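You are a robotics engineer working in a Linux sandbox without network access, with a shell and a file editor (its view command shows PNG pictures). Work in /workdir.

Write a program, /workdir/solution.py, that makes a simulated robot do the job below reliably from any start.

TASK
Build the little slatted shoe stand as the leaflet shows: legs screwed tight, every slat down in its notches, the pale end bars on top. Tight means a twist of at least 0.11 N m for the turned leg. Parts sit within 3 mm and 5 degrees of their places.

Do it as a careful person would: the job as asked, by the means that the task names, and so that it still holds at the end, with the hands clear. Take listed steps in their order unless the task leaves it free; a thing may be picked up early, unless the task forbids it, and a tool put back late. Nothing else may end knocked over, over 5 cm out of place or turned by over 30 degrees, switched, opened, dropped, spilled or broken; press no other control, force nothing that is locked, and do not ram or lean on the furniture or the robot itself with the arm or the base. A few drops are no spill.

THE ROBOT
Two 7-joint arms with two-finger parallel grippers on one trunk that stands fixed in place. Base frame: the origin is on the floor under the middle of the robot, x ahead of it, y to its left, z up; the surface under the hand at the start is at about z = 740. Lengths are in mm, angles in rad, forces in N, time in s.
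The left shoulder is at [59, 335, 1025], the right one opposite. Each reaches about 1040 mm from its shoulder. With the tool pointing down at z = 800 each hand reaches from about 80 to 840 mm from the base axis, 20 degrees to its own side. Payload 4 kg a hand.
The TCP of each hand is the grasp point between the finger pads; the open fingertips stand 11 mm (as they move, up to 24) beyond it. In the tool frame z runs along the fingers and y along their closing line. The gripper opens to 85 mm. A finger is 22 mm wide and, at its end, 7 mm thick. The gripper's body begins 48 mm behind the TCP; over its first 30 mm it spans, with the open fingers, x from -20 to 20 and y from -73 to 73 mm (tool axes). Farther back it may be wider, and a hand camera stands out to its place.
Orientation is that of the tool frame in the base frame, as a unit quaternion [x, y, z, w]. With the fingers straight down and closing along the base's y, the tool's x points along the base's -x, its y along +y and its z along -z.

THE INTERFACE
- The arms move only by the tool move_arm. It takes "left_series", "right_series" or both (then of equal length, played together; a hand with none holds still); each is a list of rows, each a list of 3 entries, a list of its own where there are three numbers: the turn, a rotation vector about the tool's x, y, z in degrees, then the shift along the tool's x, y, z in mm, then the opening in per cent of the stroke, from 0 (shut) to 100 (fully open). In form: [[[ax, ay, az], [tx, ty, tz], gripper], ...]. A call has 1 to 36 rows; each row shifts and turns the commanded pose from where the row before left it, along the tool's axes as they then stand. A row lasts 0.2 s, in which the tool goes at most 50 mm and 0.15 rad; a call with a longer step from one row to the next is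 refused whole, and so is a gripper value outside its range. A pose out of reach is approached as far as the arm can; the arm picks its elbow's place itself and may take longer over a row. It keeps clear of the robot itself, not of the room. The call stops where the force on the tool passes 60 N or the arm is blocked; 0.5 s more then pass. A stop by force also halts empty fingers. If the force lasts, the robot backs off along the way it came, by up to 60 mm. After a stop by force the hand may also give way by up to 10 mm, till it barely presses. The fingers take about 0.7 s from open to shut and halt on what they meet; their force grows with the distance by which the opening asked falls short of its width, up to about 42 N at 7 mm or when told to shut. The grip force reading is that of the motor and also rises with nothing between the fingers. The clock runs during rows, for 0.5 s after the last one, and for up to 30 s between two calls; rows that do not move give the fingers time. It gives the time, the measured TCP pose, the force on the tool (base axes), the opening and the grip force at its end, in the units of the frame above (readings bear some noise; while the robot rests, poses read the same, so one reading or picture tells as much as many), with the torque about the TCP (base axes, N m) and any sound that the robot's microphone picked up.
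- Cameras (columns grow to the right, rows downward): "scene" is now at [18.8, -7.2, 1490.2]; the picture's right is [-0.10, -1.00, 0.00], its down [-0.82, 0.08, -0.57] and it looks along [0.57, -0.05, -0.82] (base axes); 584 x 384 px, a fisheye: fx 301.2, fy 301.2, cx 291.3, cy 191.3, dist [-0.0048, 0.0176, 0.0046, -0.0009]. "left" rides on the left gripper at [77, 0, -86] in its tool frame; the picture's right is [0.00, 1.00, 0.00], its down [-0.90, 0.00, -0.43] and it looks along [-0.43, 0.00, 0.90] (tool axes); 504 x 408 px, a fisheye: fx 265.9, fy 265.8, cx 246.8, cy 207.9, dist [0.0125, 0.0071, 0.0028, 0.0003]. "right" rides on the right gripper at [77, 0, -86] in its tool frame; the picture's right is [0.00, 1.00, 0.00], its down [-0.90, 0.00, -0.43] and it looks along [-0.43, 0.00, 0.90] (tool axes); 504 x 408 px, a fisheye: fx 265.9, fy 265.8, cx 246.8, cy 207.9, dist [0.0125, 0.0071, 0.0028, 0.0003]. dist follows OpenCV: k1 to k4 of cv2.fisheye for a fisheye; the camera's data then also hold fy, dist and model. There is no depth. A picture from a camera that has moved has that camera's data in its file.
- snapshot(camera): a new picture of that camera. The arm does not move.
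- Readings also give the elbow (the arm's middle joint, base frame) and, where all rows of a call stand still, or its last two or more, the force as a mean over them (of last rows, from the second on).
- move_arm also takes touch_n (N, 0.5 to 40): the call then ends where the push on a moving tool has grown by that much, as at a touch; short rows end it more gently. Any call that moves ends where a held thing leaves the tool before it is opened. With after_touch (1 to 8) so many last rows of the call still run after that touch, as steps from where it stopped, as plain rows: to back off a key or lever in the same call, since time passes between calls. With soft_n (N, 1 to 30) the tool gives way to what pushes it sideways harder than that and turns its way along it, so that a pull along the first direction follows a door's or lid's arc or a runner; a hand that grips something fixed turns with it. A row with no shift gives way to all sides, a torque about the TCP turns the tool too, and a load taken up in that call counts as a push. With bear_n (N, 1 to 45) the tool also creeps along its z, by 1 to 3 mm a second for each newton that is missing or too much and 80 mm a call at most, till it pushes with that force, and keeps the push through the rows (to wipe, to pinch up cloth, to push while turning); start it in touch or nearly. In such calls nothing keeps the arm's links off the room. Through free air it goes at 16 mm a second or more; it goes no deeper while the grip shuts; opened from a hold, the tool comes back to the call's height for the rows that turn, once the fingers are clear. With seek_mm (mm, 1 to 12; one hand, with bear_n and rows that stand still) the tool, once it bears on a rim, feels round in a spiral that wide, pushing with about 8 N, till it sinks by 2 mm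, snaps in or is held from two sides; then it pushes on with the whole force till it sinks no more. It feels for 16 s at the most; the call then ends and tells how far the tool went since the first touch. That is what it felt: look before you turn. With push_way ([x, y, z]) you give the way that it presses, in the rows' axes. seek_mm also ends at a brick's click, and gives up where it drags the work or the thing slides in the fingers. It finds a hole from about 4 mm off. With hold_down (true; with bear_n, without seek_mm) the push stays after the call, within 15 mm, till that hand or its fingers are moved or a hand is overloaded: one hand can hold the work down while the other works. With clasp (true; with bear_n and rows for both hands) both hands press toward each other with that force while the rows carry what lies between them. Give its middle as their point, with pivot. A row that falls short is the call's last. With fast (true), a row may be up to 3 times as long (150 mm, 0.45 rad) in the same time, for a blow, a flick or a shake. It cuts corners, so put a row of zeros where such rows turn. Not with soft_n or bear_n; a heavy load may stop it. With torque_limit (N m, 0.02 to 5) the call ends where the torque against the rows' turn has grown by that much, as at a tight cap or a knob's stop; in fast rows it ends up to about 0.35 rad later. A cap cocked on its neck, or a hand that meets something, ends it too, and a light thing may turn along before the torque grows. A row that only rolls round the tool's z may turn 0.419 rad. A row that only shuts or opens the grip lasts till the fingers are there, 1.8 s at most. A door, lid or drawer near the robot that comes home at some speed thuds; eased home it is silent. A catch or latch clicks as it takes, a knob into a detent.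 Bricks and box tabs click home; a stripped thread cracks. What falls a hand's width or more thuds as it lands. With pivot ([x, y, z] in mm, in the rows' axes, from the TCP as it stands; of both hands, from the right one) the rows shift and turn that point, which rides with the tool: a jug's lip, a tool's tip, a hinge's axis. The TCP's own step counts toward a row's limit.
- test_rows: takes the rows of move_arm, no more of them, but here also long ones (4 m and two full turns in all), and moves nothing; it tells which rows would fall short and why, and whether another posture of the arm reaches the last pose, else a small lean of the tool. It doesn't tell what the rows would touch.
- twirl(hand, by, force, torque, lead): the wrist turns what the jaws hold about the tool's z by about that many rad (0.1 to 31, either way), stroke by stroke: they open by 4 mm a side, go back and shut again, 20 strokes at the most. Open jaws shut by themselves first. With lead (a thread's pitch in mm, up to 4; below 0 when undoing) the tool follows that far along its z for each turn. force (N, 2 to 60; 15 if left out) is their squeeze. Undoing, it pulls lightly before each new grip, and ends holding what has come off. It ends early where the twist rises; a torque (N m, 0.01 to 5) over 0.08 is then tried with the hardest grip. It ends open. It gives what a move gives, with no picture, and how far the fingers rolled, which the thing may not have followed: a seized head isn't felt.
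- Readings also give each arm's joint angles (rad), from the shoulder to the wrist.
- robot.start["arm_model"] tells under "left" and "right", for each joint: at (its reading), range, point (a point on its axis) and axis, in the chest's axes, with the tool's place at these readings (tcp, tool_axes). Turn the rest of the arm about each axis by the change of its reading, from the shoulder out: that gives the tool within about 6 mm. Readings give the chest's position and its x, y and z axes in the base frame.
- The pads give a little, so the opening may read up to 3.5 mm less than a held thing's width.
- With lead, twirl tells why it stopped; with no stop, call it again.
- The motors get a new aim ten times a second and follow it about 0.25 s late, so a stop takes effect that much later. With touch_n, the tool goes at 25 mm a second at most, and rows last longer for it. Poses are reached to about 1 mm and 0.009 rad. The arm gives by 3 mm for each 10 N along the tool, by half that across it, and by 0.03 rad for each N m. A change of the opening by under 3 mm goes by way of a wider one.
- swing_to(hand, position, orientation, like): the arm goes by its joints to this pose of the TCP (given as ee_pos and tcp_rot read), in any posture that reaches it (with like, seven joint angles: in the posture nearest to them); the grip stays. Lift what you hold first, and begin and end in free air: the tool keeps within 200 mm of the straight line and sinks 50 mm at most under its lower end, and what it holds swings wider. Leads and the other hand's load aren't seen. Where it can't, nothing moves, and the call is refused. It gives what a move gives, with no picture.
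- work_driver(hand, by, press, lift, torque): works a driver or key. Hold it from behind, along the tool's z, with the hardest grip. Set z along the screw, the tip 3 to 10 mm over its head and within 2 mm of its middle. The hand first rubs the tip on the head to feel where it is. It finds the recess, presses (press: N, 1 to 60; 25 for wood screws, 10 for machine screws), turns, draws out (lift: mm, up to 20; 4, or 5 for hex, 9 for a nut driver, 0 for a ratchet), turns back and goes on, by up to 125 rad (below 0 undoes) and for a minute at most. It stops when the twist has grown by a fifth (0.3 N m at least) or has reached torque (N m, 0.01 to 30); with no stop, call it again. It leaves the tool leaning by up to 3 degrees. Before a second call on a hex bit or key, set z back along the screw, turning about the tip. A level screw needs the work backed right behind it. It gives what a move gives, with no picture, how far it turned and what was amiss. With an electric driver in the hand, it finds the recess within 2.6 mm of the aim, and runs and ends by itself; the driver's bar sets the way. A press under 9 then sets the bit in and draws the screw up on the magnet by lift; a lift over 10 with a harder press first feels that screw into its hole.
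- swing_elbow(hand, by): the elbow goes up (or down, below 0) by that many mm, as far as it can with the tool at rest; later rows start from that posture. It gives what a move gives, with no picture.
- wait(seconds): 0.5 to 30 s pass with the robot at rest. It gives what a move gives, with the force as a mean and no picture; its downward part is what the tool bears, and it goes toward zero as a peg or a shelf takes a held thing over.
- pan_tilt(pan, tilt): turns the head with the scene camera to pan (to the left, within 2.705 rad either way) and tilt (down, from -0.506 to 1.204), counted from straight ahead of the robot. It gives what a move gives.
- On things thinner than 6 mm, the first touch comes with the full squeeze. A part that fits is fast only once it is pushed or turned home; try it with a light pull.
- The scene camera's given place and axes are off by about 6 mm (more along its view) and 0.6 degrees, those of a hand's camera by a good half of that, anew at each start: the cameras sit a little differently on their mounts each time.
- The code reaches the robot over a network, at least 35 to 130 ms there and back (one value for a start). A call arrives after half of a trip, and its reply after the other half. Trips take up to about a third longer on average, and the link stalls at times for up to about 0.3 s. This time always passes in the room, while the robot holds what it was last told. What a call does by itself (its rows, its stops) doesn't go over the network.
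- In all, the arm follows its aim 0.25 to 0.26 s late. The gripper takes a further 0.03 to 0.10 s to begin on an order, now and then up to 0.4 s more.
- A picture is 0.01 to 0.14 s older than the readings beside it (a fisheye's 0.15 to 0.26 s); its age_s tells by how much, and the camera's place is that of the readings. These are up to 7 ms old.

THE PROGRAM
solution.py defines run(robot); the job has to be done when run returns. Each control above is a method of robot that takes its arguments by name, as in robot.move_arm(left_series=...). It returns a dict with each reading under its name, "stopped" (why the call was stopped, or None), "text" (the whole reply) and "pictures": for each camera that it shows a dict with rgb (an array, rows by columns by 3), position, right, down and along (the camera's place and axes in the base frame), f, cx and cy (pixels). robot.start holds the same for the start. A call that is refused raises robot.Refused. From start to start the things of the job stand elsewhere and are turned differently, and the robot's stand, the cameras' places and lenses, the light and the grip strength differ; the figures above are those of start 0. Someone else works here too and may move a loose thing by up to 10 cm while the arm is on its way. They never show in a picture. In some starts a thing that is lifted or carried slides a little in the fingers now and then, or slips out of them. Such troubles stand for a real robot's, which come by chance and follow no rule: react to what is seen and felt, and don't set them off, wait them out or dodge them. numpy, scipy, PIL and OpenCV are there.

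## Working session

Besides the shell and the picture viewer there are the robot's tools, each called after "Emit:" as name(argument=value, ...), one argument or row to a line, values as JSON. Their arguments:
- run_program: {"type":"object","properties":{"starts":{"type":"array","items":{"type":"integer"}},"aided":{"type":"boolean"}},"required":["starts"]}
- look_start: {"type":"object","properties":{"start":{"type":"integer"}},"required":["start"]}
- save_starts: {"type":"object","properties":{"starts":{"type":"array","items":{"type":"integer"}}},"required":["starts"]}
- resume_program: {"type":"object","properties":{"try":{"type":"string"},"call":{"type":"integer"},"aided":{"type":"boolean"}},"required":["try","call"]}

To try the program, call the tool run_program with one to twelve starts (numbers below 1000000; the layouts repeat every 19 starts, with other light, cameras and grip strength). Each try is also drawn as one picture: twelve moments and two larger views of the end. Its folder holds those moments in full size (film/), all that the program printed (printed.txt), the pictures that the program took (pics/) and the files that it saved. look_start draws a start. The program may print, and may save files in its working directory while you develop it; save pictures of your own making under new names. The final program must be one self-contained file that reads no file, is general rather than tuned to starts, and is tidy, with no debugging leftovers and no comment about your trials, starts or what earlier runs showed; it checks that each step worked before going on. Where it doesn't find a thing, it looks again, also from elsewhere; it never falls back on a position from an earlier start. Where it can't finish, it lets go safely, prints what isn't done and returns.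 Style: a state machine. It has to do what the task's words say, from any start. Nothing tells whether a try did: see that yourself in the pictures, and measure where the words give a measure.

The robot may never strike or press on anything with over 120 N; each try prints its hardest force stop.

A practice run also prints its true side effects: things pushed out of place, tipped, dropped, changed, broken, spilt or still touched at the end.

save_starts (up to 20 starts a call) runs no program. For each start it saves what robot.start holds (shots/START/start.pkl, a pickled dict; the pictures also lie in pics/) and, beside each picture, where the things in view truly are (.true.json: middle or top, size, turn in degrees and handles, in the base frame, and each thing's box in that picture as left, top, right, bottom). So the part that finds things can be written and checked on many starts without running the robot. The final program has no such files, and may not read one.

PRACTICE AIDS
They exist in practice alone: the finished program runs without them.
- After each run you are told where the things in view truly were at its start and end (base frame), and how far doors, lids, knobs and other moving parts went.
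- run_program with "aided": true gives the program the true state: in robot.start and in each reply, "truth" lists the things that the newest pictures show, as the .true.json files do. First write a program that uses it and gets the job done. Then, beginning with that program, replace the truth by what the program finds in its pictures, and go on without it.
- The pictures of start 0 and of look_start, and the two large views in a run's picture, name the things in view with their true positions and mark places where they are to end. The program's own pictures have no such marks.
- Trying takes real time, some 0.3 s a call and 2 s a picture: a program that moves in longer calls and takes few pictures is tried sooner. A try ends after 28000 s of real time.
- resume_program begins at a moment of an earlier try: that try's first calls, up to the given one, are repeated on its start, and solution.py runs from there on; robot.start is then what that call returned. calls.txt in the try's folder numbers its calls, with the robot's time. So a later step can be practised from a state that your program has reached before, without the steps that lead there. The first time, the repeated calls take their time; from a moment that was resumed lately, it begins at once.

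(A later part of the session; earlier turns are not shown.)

```bash
cd /workdir; cat src/a_geometry.py; cat src/b_vision.py
```

```text
"""Builds the little slatted shoe stand with two arms.

The hand cameras are calibrated on the base frame. Every part is found by its colour and measured
by fitting its edges to the pictures: on the table, in the hand and on the stand. A state machine
then works through the leaflet: lower slats, legs, rails, upper slats, end bars.

Lengths are in mm and angles in rad. A pose is a 4 x 4 matrix. A part's x runs along it and its z
points up; a leg's z is its axis. Poses of the stand's places are counted from the base frame, whose
origin is in its middle, level with the tops of its rails.
"""
import functools
import itertools
from dataclasses import dataclass
from enum import Enum, auto

import cv2
import numpy as np
from scipy import ndimage
from scipy.spatial.transform import Rotation

deg = np.radians
norm = np.linalg.norm

TABLE_Z, MAT_Z = 740.0, 749.0
STUD_X, STUD_Y = 150.0, 60.0        # places of the studs, and so of the legs
BLOCK_TOP, STUD_TOP = 2.0, 14.0     # heights over the frame's origin
FRAME_HEIGHT = 38.0                 # of that origin over the mat
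LEG_SHOULDER, LEG_LENGTH = 118.0, 159.0
NOTCH_DEPTH = 5.0


# ------------------------------------------------------------------------------------------ poses

def pose(x=0.0, y=0.0, z=0.0, yaw=0.0, pitch=0.0, roll=0.0):
    result = np.eye(4)
    result[:3, :3] = Rotation.from_euler("ZYX", [yaw, pitch, roll]).as_matrix()
    result[:3, 3] = x, y, z
    return result


def from_twist(twist):
    result = np.eye(4)
    result[:3, :3] = Rotation.from_rotvec(twist[3:]).as_matrix()
    result[:3, 3] = twist[:3]
    return result


def to_twist(T):
    return np.r_[T[:3, 3], Rotation.from_matrix(T[:3, :3]).as_rotvec()]


def inverse(T):
    result = np.eye(4)
    result[:3, :3] = T[:3, :3].T
    result[:3, 3] = -T[:3, :3].T @ T[:3, 3]
    return result


def apply(T, points):
    return np.asarray(points, float) @ T[:3, :3].T + T[:3, 3]


def shifted(T, x=0.0, y=0.0, z=0.0):
    """The pose, or all these poses, moved along the base's axes."""
    result = T.copy()
    result[..., :3, 3] += x, y, z
    return result


def turned(T, yaw):
    """The pose turned about the vertical through its origin."""
    result = pose(yaw=yaw) @ T
    result[:3, 3] = T[:3, 3]
    return result


def yaw_of(T):
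    return np.arctan2(T[1, 0], T[0, 0])


def tilt_of(T):
    return np.arccos(np.clip(T[2, 2], -1, 1))


def unit(vectors):
    return vectors / np.maximum(norm(vectors, axis=-1, keepdims=True), 1e-9)


def box(x0, x1, y0, y1, z0, z1):
    return np.sort(np.array([[x0, y0, z0], [x1, y1, z1]], float), axis=0)


def ray_hits(eye, points, boxes, limit=1.0, shrink=0.15):
    """Tells which rays from the eye meet a box before `limit` times the way to their point."""
    way = points - eye
    way = np.where(np.abs(way) < 1e-9, 1e-9, way)[:, None]
    low, high = (boxes[:, 0] + shrink - eye) / way, (boxes[:, 1] - shrink - eye) / way
    enter, leave = np.minimum(low, high).max(-1), np.maximum(low, high).min(-1)
    return ((enter < leave) & (enter < limit) & (leave > 0)).any(1)


def box_distance(points, boxes):
    """Signed distance from each point to each box."""
    out = np.abs(points[:, None] - boxes.mean(1)) - (boxes[:, 1] - boxes[:, 0]) / 2
    return norm(np.maximum(out, 0), axis=-1) + np.minimum(out.max(-1), 0)


def box_skin(boxes, step):
    """Points on the faces of the boxes."""
    clouds = []
    for low, high in boxes:
        axes = [np.linspace(a, b, int(np.ceil((b - a) / step)) + 1) for a, b in zip(low, high)]
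        grid = np.stack(np.meshgrid(*axes), -1).reshape(-1, 3)
        clouds.append(grid[((grid == low) | (grid == high)).any(1)])
    return np.vstack(clouds)


# ----------------------------------------------------------------------------------------- shapes

def line(start, end, count):
    """Edge samples, each a point and a direction, along a straight edge."""
    start, end = np.array(start, float), np.array(end, float)
    share = (np.arange(count)[:, None] + 1) / (count + 1)
    return np.hstack([start + share * (end - start), np.tile(unit(end - start), (count, 1))])


def polygon(corners, count):
    return [line(corners[i], corners[i - 1], count) for i in range(len(corners))]


def ring(x, y, z, radius, count):
    angle = np.arange(count) * 2 * np.pi / count
    cos, sin = np.cos(angle), np.sin(angle)
    return np.c_[x + radius * cos, y + radius * sin, z + 0 * cos, -sin, cos, 0 * cos]


def cuboid_edges(a, b, c, counts):
    edges = []
    for s, t in itertools.product((-1, 1), repeat=2):
        edges += [line((-a, s * b, t * c), (a, s * b, t * c), counts[0]),
                  line((s * a, -b, t * c), (s * a, b, t * c), counts[1]),
                  line((s * a, t * b, -c), (s * a, t * b, c), counts[2])]
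    return edges


def notched_beam(half_length, outer, inner, top, notches):
    """Edges and boxes of a beam whose notches open toward its side at y = inner."""
    back, floor, bottom = outer + 7.6 * np.sign(inner - outer), top - NOTCH_DEPTH, top - 21.8
    edges = [line((-half_length, y, z), (half_length, y, z), 40)
             for y, z in ((outer, top), (outer, bottom), (inner, bottom))]
    boxes = [box(-half_length, half_length, outer, inner, bottom, floor),
             box(-half_length, half_length, outer, back, bottom, top)]
    ends = np.r_[-half_length, np.c_[notches - 14, notches + 14].ravel(), half_length]
    for x0, x1 in ends.reshape(-1, 2):
        edges.append(line((x0, inner, top), (x1, inner, top), int((x1 - x0) / 5)))
        boxes.append(box(x0, x1, outer, inner, bottom, top))
    for x0, x1 in ends[1:-1].reshape(-1, 2):
        edges.append(line((x0, inner, floor), (x1, inner, floor), 5))
        for z in (top, floor):
            edges += [line((x0, inner, z), (x0, back, z), 4), line((x1, inner, z), (x1, back, z), 4),
                      line((x0, back, z), (x1, back, z), 5)]
    return edges, boxes


class Shape:
    """A thing made of boxes: its edges for the cameras and its bulk for the clearances."""

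    def __init__(self, name, colour, edges, boxes, bulk=None, symmetry=1):
        self.name, self.colour = name, colour
        self.edges, self.boxes = np.vstack(edges), np.array(boxes)
        self.bulk = self.boxes if bulk is None else np.array(bulk)
        low, high = self.bulk[:, 0].min(0), self.bulk[:, 1].max(0)
        self.centre, self.half = (low + high) / 2, (high - low) / 2
        self.skin = box_skin(self.bulk, 7.0)
        inner = self.bulk[0].mean(0) + np.array([[-1], [1]]) * (np.ptp(self.bulk[0], axis=0) / 2 - 5)
        self.core = box_skin([inner], 12.0)     # points well inside it
        self.turns = np.arange(symmetry) * 2 * np.pi / symmetry     # about z, that leave it looking the same

    def outline(self, eye):
        """The edge samples that an eye at this place in the shape's frame sees."""
        return self.edges[~ray_hits(eye, self.edges[:, :3], self.boxes)]

    def covers(self, eye, points):
        return ray_hits(eye, points, self.boxes, limit=np.inf, shrink=0.0)


class Turned(Shape):
    """A thing turned about its z, given by its radius at each height."""

    def __init__(self, name, colour, profile, rims, sides, bulk):
        self.heights, self.radii = np.array(profile, float).T
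        self.sides = np.array(sides, float)
        rings = [ring(0, 0, z, self.radius(z), count) for z, count in rims]
        super().__init__(name, colour, rings, bulk, bulk, 12)
        self.skin = np.vstack([ring(0, 0, z, self.radius(z), 10)[:, :3]
                               for z in np.linspace(0, self.heights[-1], 20)])

    def radius(self, z):
        return np.interp(z, self.heights, self.radii, left=0.0, right=0.0)

    def pierced(self, eye, points, distances, depth):
        path = points[:, None] + unit(eye - points)[:, None] * distances[:, None]
        return (norm(path[..., :2], axis=-1) < self.radius(path[..., 2]) - depth).any(1)

    def outline(self, eye):
        z, radius = self.sides, self.radius(self.sides)
        slope = (self.radius(z + 1) - self.radius(z - 1)) / 2
        cosine = (radius + slope * (eye[2] - z)) / max(norm(eye[:2]), 1e-6)
        samples = [self.edges]
        for side in (-1, 1):
            angle = np.arctan2(eye[1], eye[0]) + side * np.arccos(np.clip(cosine, -1, 1))
            points = np.c_[radius * np.cos(angle), radius * np.sin(angle), z]
            along = unit(np.cross(np.c_[np.cos(angle), np.sin(angle), -slope], eye - points))
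            samples.append(np.hstack([points, along])[np.abs(cosine) < 1])
        samples = np.vstack(samples)
        return samples[~self.pierced(eye, samples[:, :3], np.arange(1.5, 160, 3.0), 0.2)]

    def covers(self, eye, points):
        return self.pierced(eye, points, np.arange(-160, 160, 3.0), 0.0)


def make_frame():
    edges, boxes, bulk = [], [], []
    for s in (-1, 1):
        beam = notched_beam(STUD_X - 17.3, s * (STUD_Y + 14.85), s * (STUD_Y - 14.85), 0.0, LOWER_NOTCHES)
        edges, boxes = edges + beam[0], boxes + beam[1]
        edges += [line((s * STUD_X + side, -42.7, z), (s * STUD_X + side, 42.7, z), 14)
                  for side in (-11.85, 11.85) for z in (0.0, -21.8)]
        boxes.append(box(s * STUD_X - 11.85, s * STUD_X + 11.85, -STUD_Y, STUD_Y, -21.8, 0))
        bulk += [box(-STUD_X, STUD_X, s * (STUD_Y - 15), s * (STUD_Y + 15), -22, 0), boxes[-1]]
    for x, y in STUDS:
        corners = [(x + i * 17.3, y + j * 17.3, BLOCK_TOP) for i, j in ((1, 1), (1, -1), (-1, -1), (-1, 1))]
        edges += polygon(corners, 6) + [ring(x, y, STUD_TOP, 3.9, 8)]
        boxes.append(box(x - 17.3, x + 17.3, y - 17.3, y + 17.3, -24, BLOCK_TOP))
        bulk += [box(x - 17.5, x + 17.5, y - 17.5, y + 17.5, -FRAME_HEIGHT, BLOCK_TOP),
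                 box(x - 4, x + 4, y - 4, y + 4, BLOCK_TOP, STUD_TOP)]
    return Shape("frame", "red", edges, boxes, bulk)


def make_rail():
    edges, boxes = notched_beam(166.9, -14.8, 14.8, 10.9, UPPER_NOTCHES)
    for s in (-1, 1):
        edges += [line((s * 166.9, -14.8, z), (s * 166.9, 14.8, z), 6) for z in (-10.9, 10.9)]
        edges.append(ring(s * STUD_X, 0, 10.9, 6.5, 14))
    return Shape("rail", "red", edges, boxes, [box(-167, 167, -15, 15, -11, 11)])


def make_leg():
    profile = [(0, 14.1), (11, 14.1), (13, 11.5), (17, 13.2), (22, 10.5), (30, 11.8), (40, 13.3), (50, 14.2),
               (60, 14.7), (70, 14.9), (80, 13.6), (90, 11.6), (95, 10.5), (99, 13.2), (104, 11.5), (105, 14.4),
               (LEG_SHOULDER, 14.5), (LEG_SHOULDER + 0.01, 5.8), (155, 5.8), (LEG_LENGTH, 3.5)]
    rims = [(0, 28), (LEG_SHOULDER, 28), (LEG_LENGTH, 10)]
    sides = np.r_[3, 7, np.arange(32, 90, 4), 108, 111, 114, np.arange(122, 154, 4)]
    bulk = [box(-14, 14, -14, 14, 0, LEG_SHOULDER), box(-5.5, 5.5, -5.5, 5.5, LEG_SHOULDER, LEG_LENGTH)]
    return Turned("leg", "red", profile, rims, sides, bulk)


def make_leaflet():
    """The tent card as a staircase, counted from the mat on which it stands."""
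    steps = [box(-213, 213, -76 - 0.57 * z, -380 + 0.57 * z, z, z + 15) for z in range(0, 270, 15)]
    card = Shape("leaflet", None, [np.zeros((0, 6))], steps)
    card.skin = np.array([(x, y, step[1, 2]) for step in steps for y in step[:, 1] for x in np.linspace(-213, 213, 43)])
    return card


LOWER_NOTCHES = 50.0 * (np.arange(5) - 2)
UPPER_NOTCHES = 44.0 * (np.arange(6) - 2.5)
STUDS = [(x, y) for y in (STUD_Y, -STUD_Y) for x in (-STUD_X, STUD_X)]

FRAME, RAIL, LEG, LEAFLET = make_frame(), make_rail(), make_leg(), make_leaflet()
SLAT = Shape("slat", "red", cuboid_edges(66.3, 12.8, 6.6, (24, 7, 2)), [box(-66.3, 66.3, -12.8, 12.8, -6.6, 6.6)],
             [box(-66.5, 66.5, -13, 13, -7, 7)], 2)
BAR = Shape("end bar", "pale",
            cuboid_edges(76.85, 13.8, 6.25, (26, 7, 2))
            + [ring(x, 0, z, 6.45, 14) for x in (-STUD_Y, STUD_Y) for z in (-6.25, 6.25)],
            [box(-76.85, 76.85, -13.8, 13.8, -6.25, 6.25)], [box(-77, 77, -14, 14, -6.5, 6.5)], 2)
MAT = Shape("mat", "not table", polygon([(465, 281.5, 0), (465, -281.5, 0), (-465, -281.5, 0), (-465, 281.5, 0)], 30),
            [box(-465, 465, -281.5, 281.5, -9, 0)])
TABLE_TOP = box(-584, 584, -480, 291, -1e3, 1e3)    # inside its rim, counted from the mat
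RIM = 12.0
FOOTPRINT = np.array([box(-168, 168, -78, 78, -50, 250)])       # of the stand, counted from the frame


@dataclass(eq=False)
class Thing:
    shape: Shape
    pose: np.ndarray
    failures: int = 0

    @property
    def middle(self):
        return apply(self.pose, self.shape.centre)

    @property
    def skin(self):
        return apply(self.pose, self.shape.skin)

    @property
    def axis(self):
        return self.pose[:3, self.shape.half.argmax()]

    def moved(self, shift):
        return Thing(self.shape, shifted(self.pose, *shift))

    @property
    def quarter_turns(self):
        """How many quarter turns about its length a part is from lying the right way up."""
        return 0 if self.shape is LEG else round(np.arctan2(-self.pose[2, 1], self.pose[2, 2]) / (np.pi / 2))

    @property
    def toppled(self):
        return self.shape is LEG and tilt_of(self.pose) > deg(20)

    @property
    def attitude(self):
        """The turn from upright to the nearest way in which the part can lie on level ground."""
        return pose(pitch=-np.pi / 2) if self.toppled else pose(roll=-self.quarter_turns * np.pi / 2)

    @property
    def rest_height(self):
        """Of its middle over the ground, when it lies that way."""
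        return np.abs(self.attitude[2, :3]) @ self.shape.half

    @property
    def grip_width(self):
        return 2 * self.shape.half[2 if self.quarter_turns % 2 else 1]


CAMERA = (77.0, 0.0, -86.0)     # in the tool frame


def fingertip(width):
    """How far the fingertips stand beyond the TCP at this opening."""
    return np.interp(width, [14, 26, 36, 45, 60, 85], [24.2, 23.9, 22.9, 21.8, 18.9, 10.8])


def finger_boxes(width):
    """Both fingers from their tips back to the gripper's body, in the tool frame."""
    tip, half = fingertip(width), width / 2
    links = [(11, half, half + 7.2, tip - 38, tip), (7, half, half + 13, tip - 38, tip - 7),
             (19, half, half + 30, tip - 60, tip - 36), (20, min(half, 22), 73, -80, tip - 58)]
    return np.array([box(-x, x, s * y0, s * y1, z0, z1) for x, y0, y1, z0, z1 in links for s in (-1, 1)]
                    + [box(-38, 38, -45, 45, -150, -68)])


def hand_boxes(width):
    """Fingers, body, camera and wrist."""
    return np.vstack([finger_boxes(width), [box(-20, 20, -30, 30, -80, -48), box(-43, 43, -73, 73, -150, -78),
                                            box(20, 105, -25, 25, -115, -62), box(0, 90, -48, 48, -200, -135),
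                                            box(-48, 48, -48, 48, -350, -150)]])


@functools.cache
def hand_skin(width):
    return box_skin(hand_boxes(width)[:-1], 14.0)


# ----------------------------------------------------------------------------------------- vision

def ramp(values, low, high):
    return np.clip((values - low) / (high - low), 0, 1)
< truncated lines 362-518 >
...ure that is (0 to 1)."""
    if len(edges.pixels) == 0:
        return np.zeros(0), np.zeros(0)
    steps = np.arange(-reach - 1, reach + 1.01, 0.5)
    tangents = edges.normals[:, ::-1] * (1, -1)
    pixels = edges.pixels[:, None] + steps[:, None] * edges.normals[:, None]
    profile = np.mean([sample(view.maps[channel], pixels + side * tangents[:, None]) for side in (-1.2, 0, 1.2)], 0)
    change = profile[:, 2:] - profile[:, :-2]
    if channel == "rgb":
        slope = norm(change, axis=-1) / 20 * np.where(edges.crowded & (edges.inward == 0), 0, 1)[:, None]
    else:
        slope = change * edges.inward[:, None] / 0.25
    steps, middle = steps[2:-2], slope[:, 1:-1]
    peaks = (middle >= slope[:, :-2]) & (middle > slope[:, 2:]) & view.shows(pixels[:, 2:-2])
    merit = np.where(peaks, np.clip(middle, 0, 1.5) * np.exp(-0.5 * (steps / (0.6 * reach)) ** 2), 0)
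    best, row = merit.argmax(1), np.arange(len(merit))
    before, peak, after = (slope[row, best + k] for k in range(3))
    offset = steps[best] + 0.25 * np.clip((before - after) / np.minimum(before - 2 * peak + after, -1e-6), -1, 1)
    return offset, np.where(merit[row, best] > 0, ramp(peak, 0.2, 0.7), 0)


def edge_gradient(view, edges):
    """Pixels along its normal that each sample moves for a millimetre along each axis of the base."""
    moved = view.project(edges.points[:, None] + 0.1 * np.eye(3)) - edges.pixels[:, None]
    return (moved * edges.normals[:, None]).sum(-1) / 0.1


def twist_rows(T, points, gradient):
    """The same for a twist of the frame T, which carries the points."""
    local = gradient @ T[:3, :3]
    return np.hstack([local, np.cross(apply(inverse(T), points), local)])


def robust_solve(rows, offsets, sureness, scale, stiffness, drift):
    """The least squares step with Cauchy weights, pulled back toward where the search began."""
    step = np.zeros(rows.shape[1])
    for width in (4 * scale, 2 * scale, scale, scale):
        weights = sureness / (1 + ((offsets - rows @ step) / width) ** 2) / (2 * scale) ** 2
        normal = rows.T @ (rows * weights[:, None]) + np.diag(stiffness)
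        step = np.linalg.solve(normal, rows.T @ (weights * offsets) - stiffness * drift)
    return step


def slack(shift, turn):
    """How far a pose may be off, in mm and degrees, as one number or one for each of its axes."""
    return np.r_[np.broadcast_to(shift, 3), deg(np.broadcast_to(turn, 3))]


COARSE = (("colour", 10), ("colour", 6), ("colour", 4), ("rgb", 3), ("rgb", 2), ("rgb", 2))
FINE = (("rgb", 4), ("rgb", 3), ("rgb", 2), ("rgb", 2))
WIDE = (("rgb", 8), ("rgb", 5), *FINE)
OUTLINE = (("colour", 4), ("colour", 2))


@dataclass
class Fit:
    pose: np.ndarray
    score: float = 0.0      # share of the visible edges found in their place; ends weigh as much as sides
    count: int = 0          # visible edge samples

    def good(self, score=0.6, count=30):
        return self.score >= score and self.count >= count

    @property
    def weight(self):
        """Of the evidence; unlike the score, it doesn't favour a pose for showing few edges."""
        return (self.score - 0.35) * self.count


def fit(views, shape, guess, freedom, others=(), passes=COARSE, riders=()):
    """Moves the shape from the guess until its edges, and those of things fixed to it, lie on the pictures'."""
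    T = guess
    for channel, reach in passes:
        members = [Thing(shape, T)] + [Thing(rider.shape, T @ rider.pose) for rider in riders]
        findings = []
        for view, member in itertools.product(views, members):
            edges = visible_edges(view, member, [*others, *(each for each in members if each is not member)])
            findings.append((twist_rows(T, edges.points, edge_gradient(view, edges)),
                             *find_edges(view, edges, shape.colour if channel == "colour" else channel, reach),
                             ~edges.crowded | (edges.inward != 0), edges.lengthwise))
        rows, offsets, sureness, judged, lengthwise = (np.concatenate(each) for each in zip(*findings))
        if judged.sum() < 8:
            return Fit(T)
        step = robust_solve(rows, offsets, sureness, reach / 5, freedom ** -2.0, to_twist(inverse(guess) @ T))
        T = T @ from_twist(step)
    found = sureness * (1 - ramp(np.abs(offsets - rows @ step), 0.7, 1.4))
    shares = [found[group].mean() for group in (judged & lengthwise, judged & ~lengthwise) if group.sum() >= 4]
    return Fit(T, np.mean(shares), int(judged.sum()))


class Grip:
    """A part in the fingers, as one view shows it. It can slide, sink and turn about their closing line."""

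    def __init__(self, view, held):
        self.view, self.shape, self.guess = view, held.shape, view.tool @ held.pose
        self.closing, self.along = np.round(np.abs(held.pose[1, :3])), np.eye(3)[held.shape.half.argmax()]
        self.across = 1 - self.closing - self.along
        self.pads = apply(inverse(held.pose), (0, 0, 18))

    def fit(self, start, slide, sink, turn, passes):
        shift, lean = 0.4, 0.4
        if self.shape is LEG:       # the pads don't square it, and its foot is far from them
            shift, lean, sink, turn = 2.0, 1.0, max(sink, 3.0), max(turn, 2.0)
        shifts = slide * self.along + sink * self.across + shift * self.closing
        turns = turn * self.closing + lean * self.across
        return fit([self.view], self.shape, start, slack(shifts + 0.01, turns + 0.01), (), passes)

    def merit(self, found):
        """The score, less a little for the way that the part would have had to slide."""
        way = norm(apply(found.pose, self.pads) - apply(self.guess, self.pads))
        return found.score - 0.04 * ramp(way, 1.5, 3.0) - 0.002 * way

    def search(self, slides, sinks, turns):
        fits = []
        for slide, sink, turn in itertools.product(slides, sinks, turns):
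            change = from_twist(np.r_[slide * self.along + sink * self.across, deg(turn) * self.closing])
            start = self.guess @ pose(*self.pads) @ change @ pose(*-self.pads)
            fits.append(self.fit(start, 4, 0.4 + np.ptp(sinks) / 3, 0.4 + np.ptp(turns) / 5, COARSE))
        return max(fits, key=self.merit)

    def as_before(self):
        found = self.fit(self.guess, 2, 0.5, 1.2, FINE)
        return found.good(0.5) and np.abs(to_twist(inverse(self.guess) @ found.pose) / slack(1.2, 1.3)).max() < 1

    def measure(self):
        """Fits the part against the mat; searches only as far as needed."""
        found = self.fit(self.guess, 0.1 if self.shape is LEG else 3, 0.3, 0.3, COARSE[1:])
        for enough, *ranges in SLIPS[self.shape]:
            if not found.good(enough):
                found = max(found, self.search(*ranges), key=self.merit)
        if self.shape is SLAT and abs(apply(inverse(found.pose), self.view.eye)[0]) < SLAT.half[0] + 2:
            found.pose = self.fit(found.pose, 1, 0, 0, OUTLINE).pose    # its rounded edges each show as two
        return found


# Ever wider searches in the fingers: the score that makes one needless, then the slides, sinks and turns to try.
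STICK_SLIPS = [(0.75, [0], (-3, 0, 3), (-3, 0, 3)), (0.72, range(-54, 55, 6), [0], [0]),
               (0.65, range(-40, 41, 10), (-5, 0, 5), range(-24, 25, 8))]
LEG_SLIPS = [(0.92, range(-15, 1, 3), [0], (-4, 0, 4)), (0.7, range(-24, 9, 4), (-6, 0, 6), range(-24, 25, 6))]
RAIL_SLIPS = [(0.9, (-4, -2, 2, 4), [0], [0]), STICK_SLIPS[0],
              (0.72, range(-18, 19, 3), [0], [0]),      # further along, its notches repeat
              (0.65, range(-16, 17, 8), (-5, 0, 5), range(-24, 25, 4))]
SLIPS = {SLAT: STICK_SLIPS, BAR: STICK_SLIPS, LEG: LEG_SLIPS, RAIL: RAIL_SLIPS}


def calibrate(views, frame, others):
    """Fits the frame and each hand camera's offset on its mount to views from many sides."""
    cameras = sorted({view.camera for view in views})
    mounts = {camera: np.eye(4) for camera in cameras}
    freedom = np.r_[slack((30, 30, 0.01), (0.01, 0.01, 10)), np.tile(slack(4, 0.5), len(cameras))]
    for channel, reach in (("red", 12), ("red", 8), ("red", 5), *3 * [("rgb", 3)], *4 * [("rgb", 2)]):
        rows, offsets, sureness = [], [], []
        for view in views:
            edges = visible_edges(view, Thing(FRAME, frame), others)
            gradient = edge_gradient(view, edges)
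            block = np.zeros((len(gradient), len(freedom)))
            column = 6 + 6 * cameras.index(view.camera)
            block[:, :6] = twist_rows(frame, edges.points, gradient)
            block[:, column:column + 6] = -twist_rows(view.pose, edges.points, gradient)
            offset, sure = find_edges(view, edges, channel, reach)
            rows.append(block)
            offsets.append(offset)
            sureness.append(sure)
        drift = np.r_[np.zeros(6), np.concatenate([to_twist(mounts[camera]) for camera in cameras])]
        step = robust_solve(np.vstack(rows), np.concatenate(offsets), np.concatenate(sureness), reach / 5,
                            freedom ** -2.0, drift)
        frame = frame @ from_twist(step[:6])
        for i, camera in enumerate(cameras):
            mounts[camera] = mounts[camera] @ from_twist(step[6 + 6 * i:12 + 6 * i])
        for view in views:
            view.set_mount(mounts[view.camera])
    return frame, mounts


def known_mean(layers, least=1):
    return np.nansum(layers, 0) / np.maximum((~np.isnan(layers)).sum(0), least).astype(np.float32)


class Chart:
    """A grid over the table into which the views' colour maps are drawn from above."""

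    def __init__(self, low, high, cell):
        self.low, self.cell = np.array(low, float), cell
        self.grid = np.stack(np.meshgrid(*[np.arange(a, b, cell) for a, b in zip(low, high)], indexing="ij"), -1)

    def cells(self, points):
        index = np.clip(np.round((points[:, :2] - self.low) / self.cell), 0, np.array(self.grid.shape[:2]) - 1)
        return tuple(index.astype(int).T)

    def layers(self, views, masks, channel, z):
        """The colour map of each view at height z; NaN where that view can't tell."""
        points = np.dstack([self.grid, np.full(self.grid.shape[:2], z)])
        result = []
        for view, mask in zip(views, masks):
            pixels = view.project(points).astype(np.float32)
            seen = cv2.remap(mask.astype(np.uint8), pixels, None, cv2.INTER_NEAREST) > 0
            seen &= norm(points[..., :2] - view.eye[:2], axis=-1) < 1.7 * (view.eye[2] - z)
            result.append(np.where(seen, cv2.remap(view.maps[channel], pixels, None, cv2.INTER_LINEAR), np.nan))
        return np.array(result, np.float32)

    def hull(self, views, masks, channel, z, witnesses=1):
        """Where the views agree that the colour fills that place; NaN where too few can tell."""
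        layers = np.sort(self.layers(views, masks, channel, z), axis=0)
        count = (~np.isnan(layers)).sum(0)
        lenient = np.take_along_axis(layers, (count[None] >= 4).astype(int), 0)[0]
        return np.where(count >= witnesses, (layers[0] + lenient) / 2, np.nan)

    def mean(self, views, masks, channel, z):
        return known_mean(self.layers(views, masks, channel, z))

    def matches(self, image, terms, floor, limit, turns=60):
        """Places (x, y, yaw) where a template fits; a term is (weight, length, width, x, y) of a patch."""
        image, size = np.nan_to_num(image).astype(np.float32), int(np.ceil(np.hypot(*image.shape))) + 20
        best, best_yaw = np.full(image.shape, -1, np.float32), np.zeros(image.shape)
        for yaw in np.arange(turns) * np.pi / turns:
            turn = cv2.getRotationMatrix2D((image.shape[1] / 2, image.shape[0] / 2), -np.degrees(yaw), 1)
            turn[:, 2] += (size - np.array(image.shape[::-1])) / 2
            turned, merit = cv2.warpAffine(image, turn, (size, size)), 0
            for weight, length, width, x, y in terms:
                mean = cv2.blur(turned, (int(width / self.cell) | 1, int(length / self.cell) | 1))
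                merit = merit + weight * np.roll(mean, (-round(x / self.cell), -round(y / self.cell)), (0, 1))
            merit = cv2.warpAffine(merit, turn, image.shape[::-1], flags=cv2.INTER_LINEAR | cv2.WARP_INVERSE_MAP)
            best_yaw[merit > best] = yaw
            best = np.maximum(best, merit)
        found = []
        while len(found) < limit and best.max() > floor:
            cell = np.unravel_index(best.argmax(), best.shape)
            found.append((*self.grid[cell], best_yaw[cell]))
            local = (self.grid - self.grid[cell]) @ pose(yaw=best_yaw[cell])[:2, :2]
            best[(np.abs(local[..., 0]) < 0.45 * terms[0][1] + 12) & (np.abs(local[..., 1]) < 18)] = -1
        return found


class Space:
    """Evidence over a chart at several heights: above 0 where something is, below 0 where nothing is."""

    def __init__(self, chart, levels, evidence):
        self.low, self.cell = np.r_[chart.low, levels[0]], chart.cell
        self.evidence = np.moveaxis(evidence, 0, -1)

    def sticks(self, length, limit):
        """The middles and directions of straight things of this length, found from random pairs of points."""
        smooth = ndimage.uniform_filter(self.evidence, 3)
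        points = self.low + self.cell * np.argwhere((self.evidence > 0.3) & (smooth > 0))
        if len(points) < 10:
            return
        first, second = points[np.random.default_rng(0).integers(len(points), size=(2, 200000))]
        apart = norm(second - first, axis=1)
        pairs = np.flatnonzero((apart > 0.3 * length) & (apart < length))[:40000]
        middles, axes = (first + second)[pairs] / 2, unit(second - first)[pairs]
        lines = middles[:, None] + np.linspace(-0.46, 0.46, 21)[:, None] * length * axes[:, None]
        merit = ndimage.map_coordinates(smooth, np.moveaxis((lines - self.low) / self.cell, -1, 0), order=1, cval=-1).mean(1)
        for _ in range(limit):
            if merit.max(initial=0) < 0.05:
                return
            best = merit.argmax()
            yield middles[best], axes[best]
            merit[(norm(middles - middles[best], axis=1) < 0.3 * length) & (np.abs(axes @ axes[best]) > 0.9)] = -1


def stick_template(length, width):
    return [(1.0, length - 8, width - 8, 0, 0)] + [term for s in (-1, 1) for term in (
        (-0.25, length, 6, 0, s * (width / 2 + 7)), (-0.25, 8, width - 8, s * (length / 2 + 8), 0))]


def outline_template(length, width):
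    return [term for s in (-1, 1) for term in ((0.4, length, 4, 0, s * width / 2), (0.1, 4, width, s * length / 2, 0))]


POST_TEMPLATE = [(1.4, 24, 24, 0, 0), (-1.4, 60, 60, 0, 0)]
BEAMS = [term for s in (-1, 1) for term in ((0.5, 320, 22, 0, s * STUD_Y), (0.25, 18, 130, s * STUD_X, 0),
                                            (-0.2, 14, 130, s * 185, 0))]
FRAME_TEMPLATE = BEAMS + [(-0.8, 240, 50, 0, 0)]
STAND_TEMPLATE = BEAMS + [(-0.5, 320, 14, 0, s * 92) for s in (-1, 1)]
MAT_TEMPLATE = [(0.5, 90, 550, 520, 0), (0.5, 90, 550, -520, 0), (-2.0, 920, 550, 0, 0)]
```

```bash
cd /workdir; sed -n 1,165p src/b_vision.py
```

```text
# ----------------------------------------------------------------------------------------- vision

def ramp(values, low, high):
    return np.clip((values - low) / (high - low), 0, 1)


def sample(image, pixels):
    """The image at these pixels, given as an array of any shape that ends in (column, row)."""
    flat = pixels.reshape(-1, 2).astype(np.float32)
    padded = np.vstack([flat, np.zeros((-len(flat) % 512, 2), np.float32)]).reshape(-1, 512, 2)
    values = cv2.remap(image, padded, None, cv2.INTER_CUBIC, borderMode=cv2.BORDER_REPLICATE)
    return values.reshape(-1, *image.shape[2:])[:len(flat)].reshape(pixels.shape[:-1] + image.shape[2:])


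TAN = (0.2, 0.36, 5.7)      # about the mat's redness and yellowness, and the most light that it takes


def tints(rgb, mat):
    """Redness, yellowness and light. Channels at the end of their range are guessed with the help of the mat's."""
    red, green, blue = np.moveaxis(np.log(np.maximum(rgb, 0) + 4), -1, 0)
    full = np.moveaxis(ramp(rgb, 244, 250), -1, 0) * (1 - ramp(blue + mat[1] - mat[2], 0.12, 0.2))
    green = green + full[1] * np.maximum(blue + mat[1] - green, 0)
    red = red + full[0] * np.abs(green + mat[0] - red)
    return np.stack([red - green, green - blue, green], -1).astype(np.float32)


def mat_tints(seen):
    """The commonest tan among these tints."""
    tan = (seen[:, 1] > 0.12) & (seen[:, 0] > 0.05) & (seen[:, 0] < seen[:, 1] + 0.15)
    seen = seen[tan] if tan.sum() > 20 else seen
    mat = np.median(seen, axis=0)
    for reach in (0.12, 0.08, 0.05):
        near = norm(seen[:, :2] - mat[:2], axis=1) < reach
        mat = np.median(seen[near], axis=0) if near.any() else mat
    return mat


class View:
    """A picture with its camera. The colour maps are taken relative to the mat's colour in it."""

    def __init__(self, picture, camera, mount, mat_points, tool=None, width=None):
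        self.camera, self.tool, self.width = camera, tool, width
        self.rgb = np.asarray(picture["rgb"])[..., :3]
        self.focal = np.array([picture["f"], picture["fy"]])
        self.centre = np.array([picture["cx"], picture["cy"]])
        self.dist = np.asarray(picture["dist"], float)
        self.stated = np.eye(4)
        axes = np.array([picture["right"], picture["down"], picture["along"]], float).T
        self.stated[:3, :3] = Rotation.from_matrix(axes).as_matrix()
        self.stated[:3, 3] = picture["position"]
        self.set_mount(mount)
        self.map_colours(mat_points)

    def set_mount(self, mount):
        """Takes the camera's offset from its stated place, and marks what the fingers hide."""
        self.pose = self.stated @ mount
        self.eye = self.pose[:3, 3]
        rows, columns = np.indices(self.rgb.shape[:2])
        blind = (np.hypot(columns - self.centre[0], rows - self.centre[1]) > 1.08 * self.focal[0]).astype(np.uint8)
        if self.tool is not None:
            for part in finger_boxes(self.width):
                pixels = self.project(apply(self.tool, box_skin([part], 15.0)))
                cv2.fillConvexPoly(blind, cv2.convexHull(pixels.round().astype(np.int32)), 1)
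        blind[[0, -1]] = blind[:, [0, -1]] = 1
        self.clear = cv2.dilate(blind, np.ones((7, 7), np.uint8)) == 0

    def map_colours(self, mat_points):
        smooth = cv2.GaussianBlur(self.rgb.astype(np.float32), (0, 0), 0.8)
        pixels = self.project(mat_points)
        seen = sample(smooth, pixels[self.shows(pixels)]) if self.shows(pixels).sum() > 50 else smooth[::8, ::8]
        mat = mat_tints(tints(seen.reshape(-1, 3), TAN))
        redness, yellowness, light = np.moveaxis(tints(smooth, mat) - mat, -1, 0)
        glare = ramp(-yellowness, 0.09, 0.17) * ramp(redness - 0.6 * yellowness, -0.1, -0.02)
        red = np.minimum(ramp(redness - 0.3 * np.maximum(yellowness, 0), 0.08, 0.2) + glare, 1)
        teal = ramp(-redness, 0.2, 0.35) * (1 - red)
        pale = ramp(yellowness + 0.5 * redness + 0.15 * np.clip(light, 0, 0.3), 0.035, 0.11) * (1 - red)
        rgb = self.rgb.astype(np.float32) * np.float32(140 / np.exp(mat[2]))
        slope = norm(np.dstack(np.gradient(cv2.GaussianBlur(rgb, (0, 0), 0.8), axis=(0, 1))), axis=-1)
        self.maps = {"red": red, "pale": pale, "table": teal, "not table": 1 - teal, "rgb": rgb, "edge": ramp(slope, 3, 10)}

    def project(self, points):
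        local = (points - self.eye) @ self.pose[:3, :3]
        radius = np.maximum(np.hypot(local[..., 0], local[..., 1]), 1e-9)
        angle = np.arctan2(radius, local[..., 2])
        bent = angle * np.polyval(np.r_[self.dist[::-1], 1], np.minimum(angle, 1.6) ** 2)
        return local[..., :2] * (bent / radius)[..., None] * self.focal + self.centre

    def shows(self, pixels):
        height, width = self.clear.shape
        return self.clear[np.clip(pixels[..., 1], 0, height - 1).astype(int),
                          np.clip(pixels[..., 0], 0, width - 1).astype(int)]

    def hidden(self, points, things):
        result = np.zeros(len(points), bool)
        rays = unit(points - self.eye)
        for thing in things:
            way = apply(thing.pose, thing.shape.centre) - self.eye
            if not (norm(np.cross(rays, way), axis=1) < norm(thing.shape.half) + 2).any():
                continue
            back = inverse(thing.pose)
            result |= ray_hits(apply(back, self.eye), apply(back, points), thing.shape.bulk, 0.995, -1.0)
        return result

    def region(self, outline):
        """The part of the picture inside a closed line of points."""
        blank = np.zeros(self.clear.shape, np.uint8)
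        return cv2.fillPoly(blank, [self.project(outline).round().astype(np.int32)], 1) > 0

    def shadow(self, things):
        """The part of the picture that shows neither the fingers nor these things."""
        blind = np.zeros(self.clear.shape, np.uint8)
        for thing in things:
            for part in thing.shape.bulk:
                pixels = self.project(apply(thing.pose, box_skin([part], 40.0)))
                cv2.fillConvexPoly(blind, cv2.convexHull(pixels.round().astype(np.int32)), 1)
        return self.clear & (cv2.dilate(blind, np.ones((3, 3), np.uint8)) == 0)

    def off_edges(self, things):
        """The part of the picture that shows neither the fingers nor an edge of these things."""
        blind = np.zeros(self.clear.shape, np.uint8)
        for thing in things:
            edges = visible_edges(self, thing, [other for other in things if other is not thing])
            strokes = edges.pixels[:, None] + np.array([[-5], [5]]) * edges.normals[:, None, ::-1] * (1, -1)
            cv2.polylines(blind, list(strokes.round().astype(np.int32)), False, 1, 4)
        return self.clear & (blind == 0)


@dataclass
class Edges:
    """A shape's visible edge samples in one view."""
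    points: np.ndarray
    pixels: np.ndarray
    normals: np.ndarray     # across the edge, in the picture
    inward: np.ndarray      # on the silhouette, 1 or -1 as the normal points into the shape or out; else 0
    crowded: np.ndarray     # another edge runs close beside it
    lengthwise: np.ndarray  # the edge runs along the shape's longest side


def visible_edges(view, thing, others=()):
    shape, T = thing.shape, thing.pose
    eye = apply(inverse(T), view.eye)
    samples = shape.outline(eye)
    points = apply(T, samples[:, :3])
    keep = view.shows(view.project(points))
    keep[keep] = ~view.hidden(points[keep], others)
    local, along, points = samples[keep, :3], samples[keep, 3:], points[keep]
    pixels = view.project(points)
    tangents = unit(view.project(apply(T, local + 0.5 * along)) - pixels)
    normals = np.c_[tangents[:, 1], -tangents[:, 0]]
    across = unit(np.cross(along, local - eye)) * 0.7
    sense = np.sign(((view.project(apply(T, local + across)) - pixels) * normals).sum(1))
    inward = sense * (shape.covers(eye, local + across).astype(int) - shape.covers(eye, local - across))
    gap = normals @ pixels.T - (normals * pixels).sum(1)[:, None]
    run = tangents @ pixels.T - (tangents * pixels).sum(1)[:, None]
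    apart = norm(np.cross(local[None] - local[:, None], along[:, None]), axis=-1) > 3.5
    crowded = ((np.abs(gap) < 2.5) & (np.abs(run) < 4) & apart & (np.abs(tangents @ tangents.T) > 0.9)).any(1)
    return Edges(points, pixels, normals, inward, crowded, np.abs(along[:, shape.half.argmax()]) > 0.7)


def find_edges(view, edges, channel, reach):
    """Searches along each normal; gives the offset to the edge in pixels and how sure that is (0 to 1)."""
    if len(edges.pixels) == 0:
        return np.zeros(0), np.zeros(0)
    steps = np.arange(-reach - 1, reach + 1.01, 0.5)
    tangents = edges.normals[:, ::-1] * (1, -1)
```

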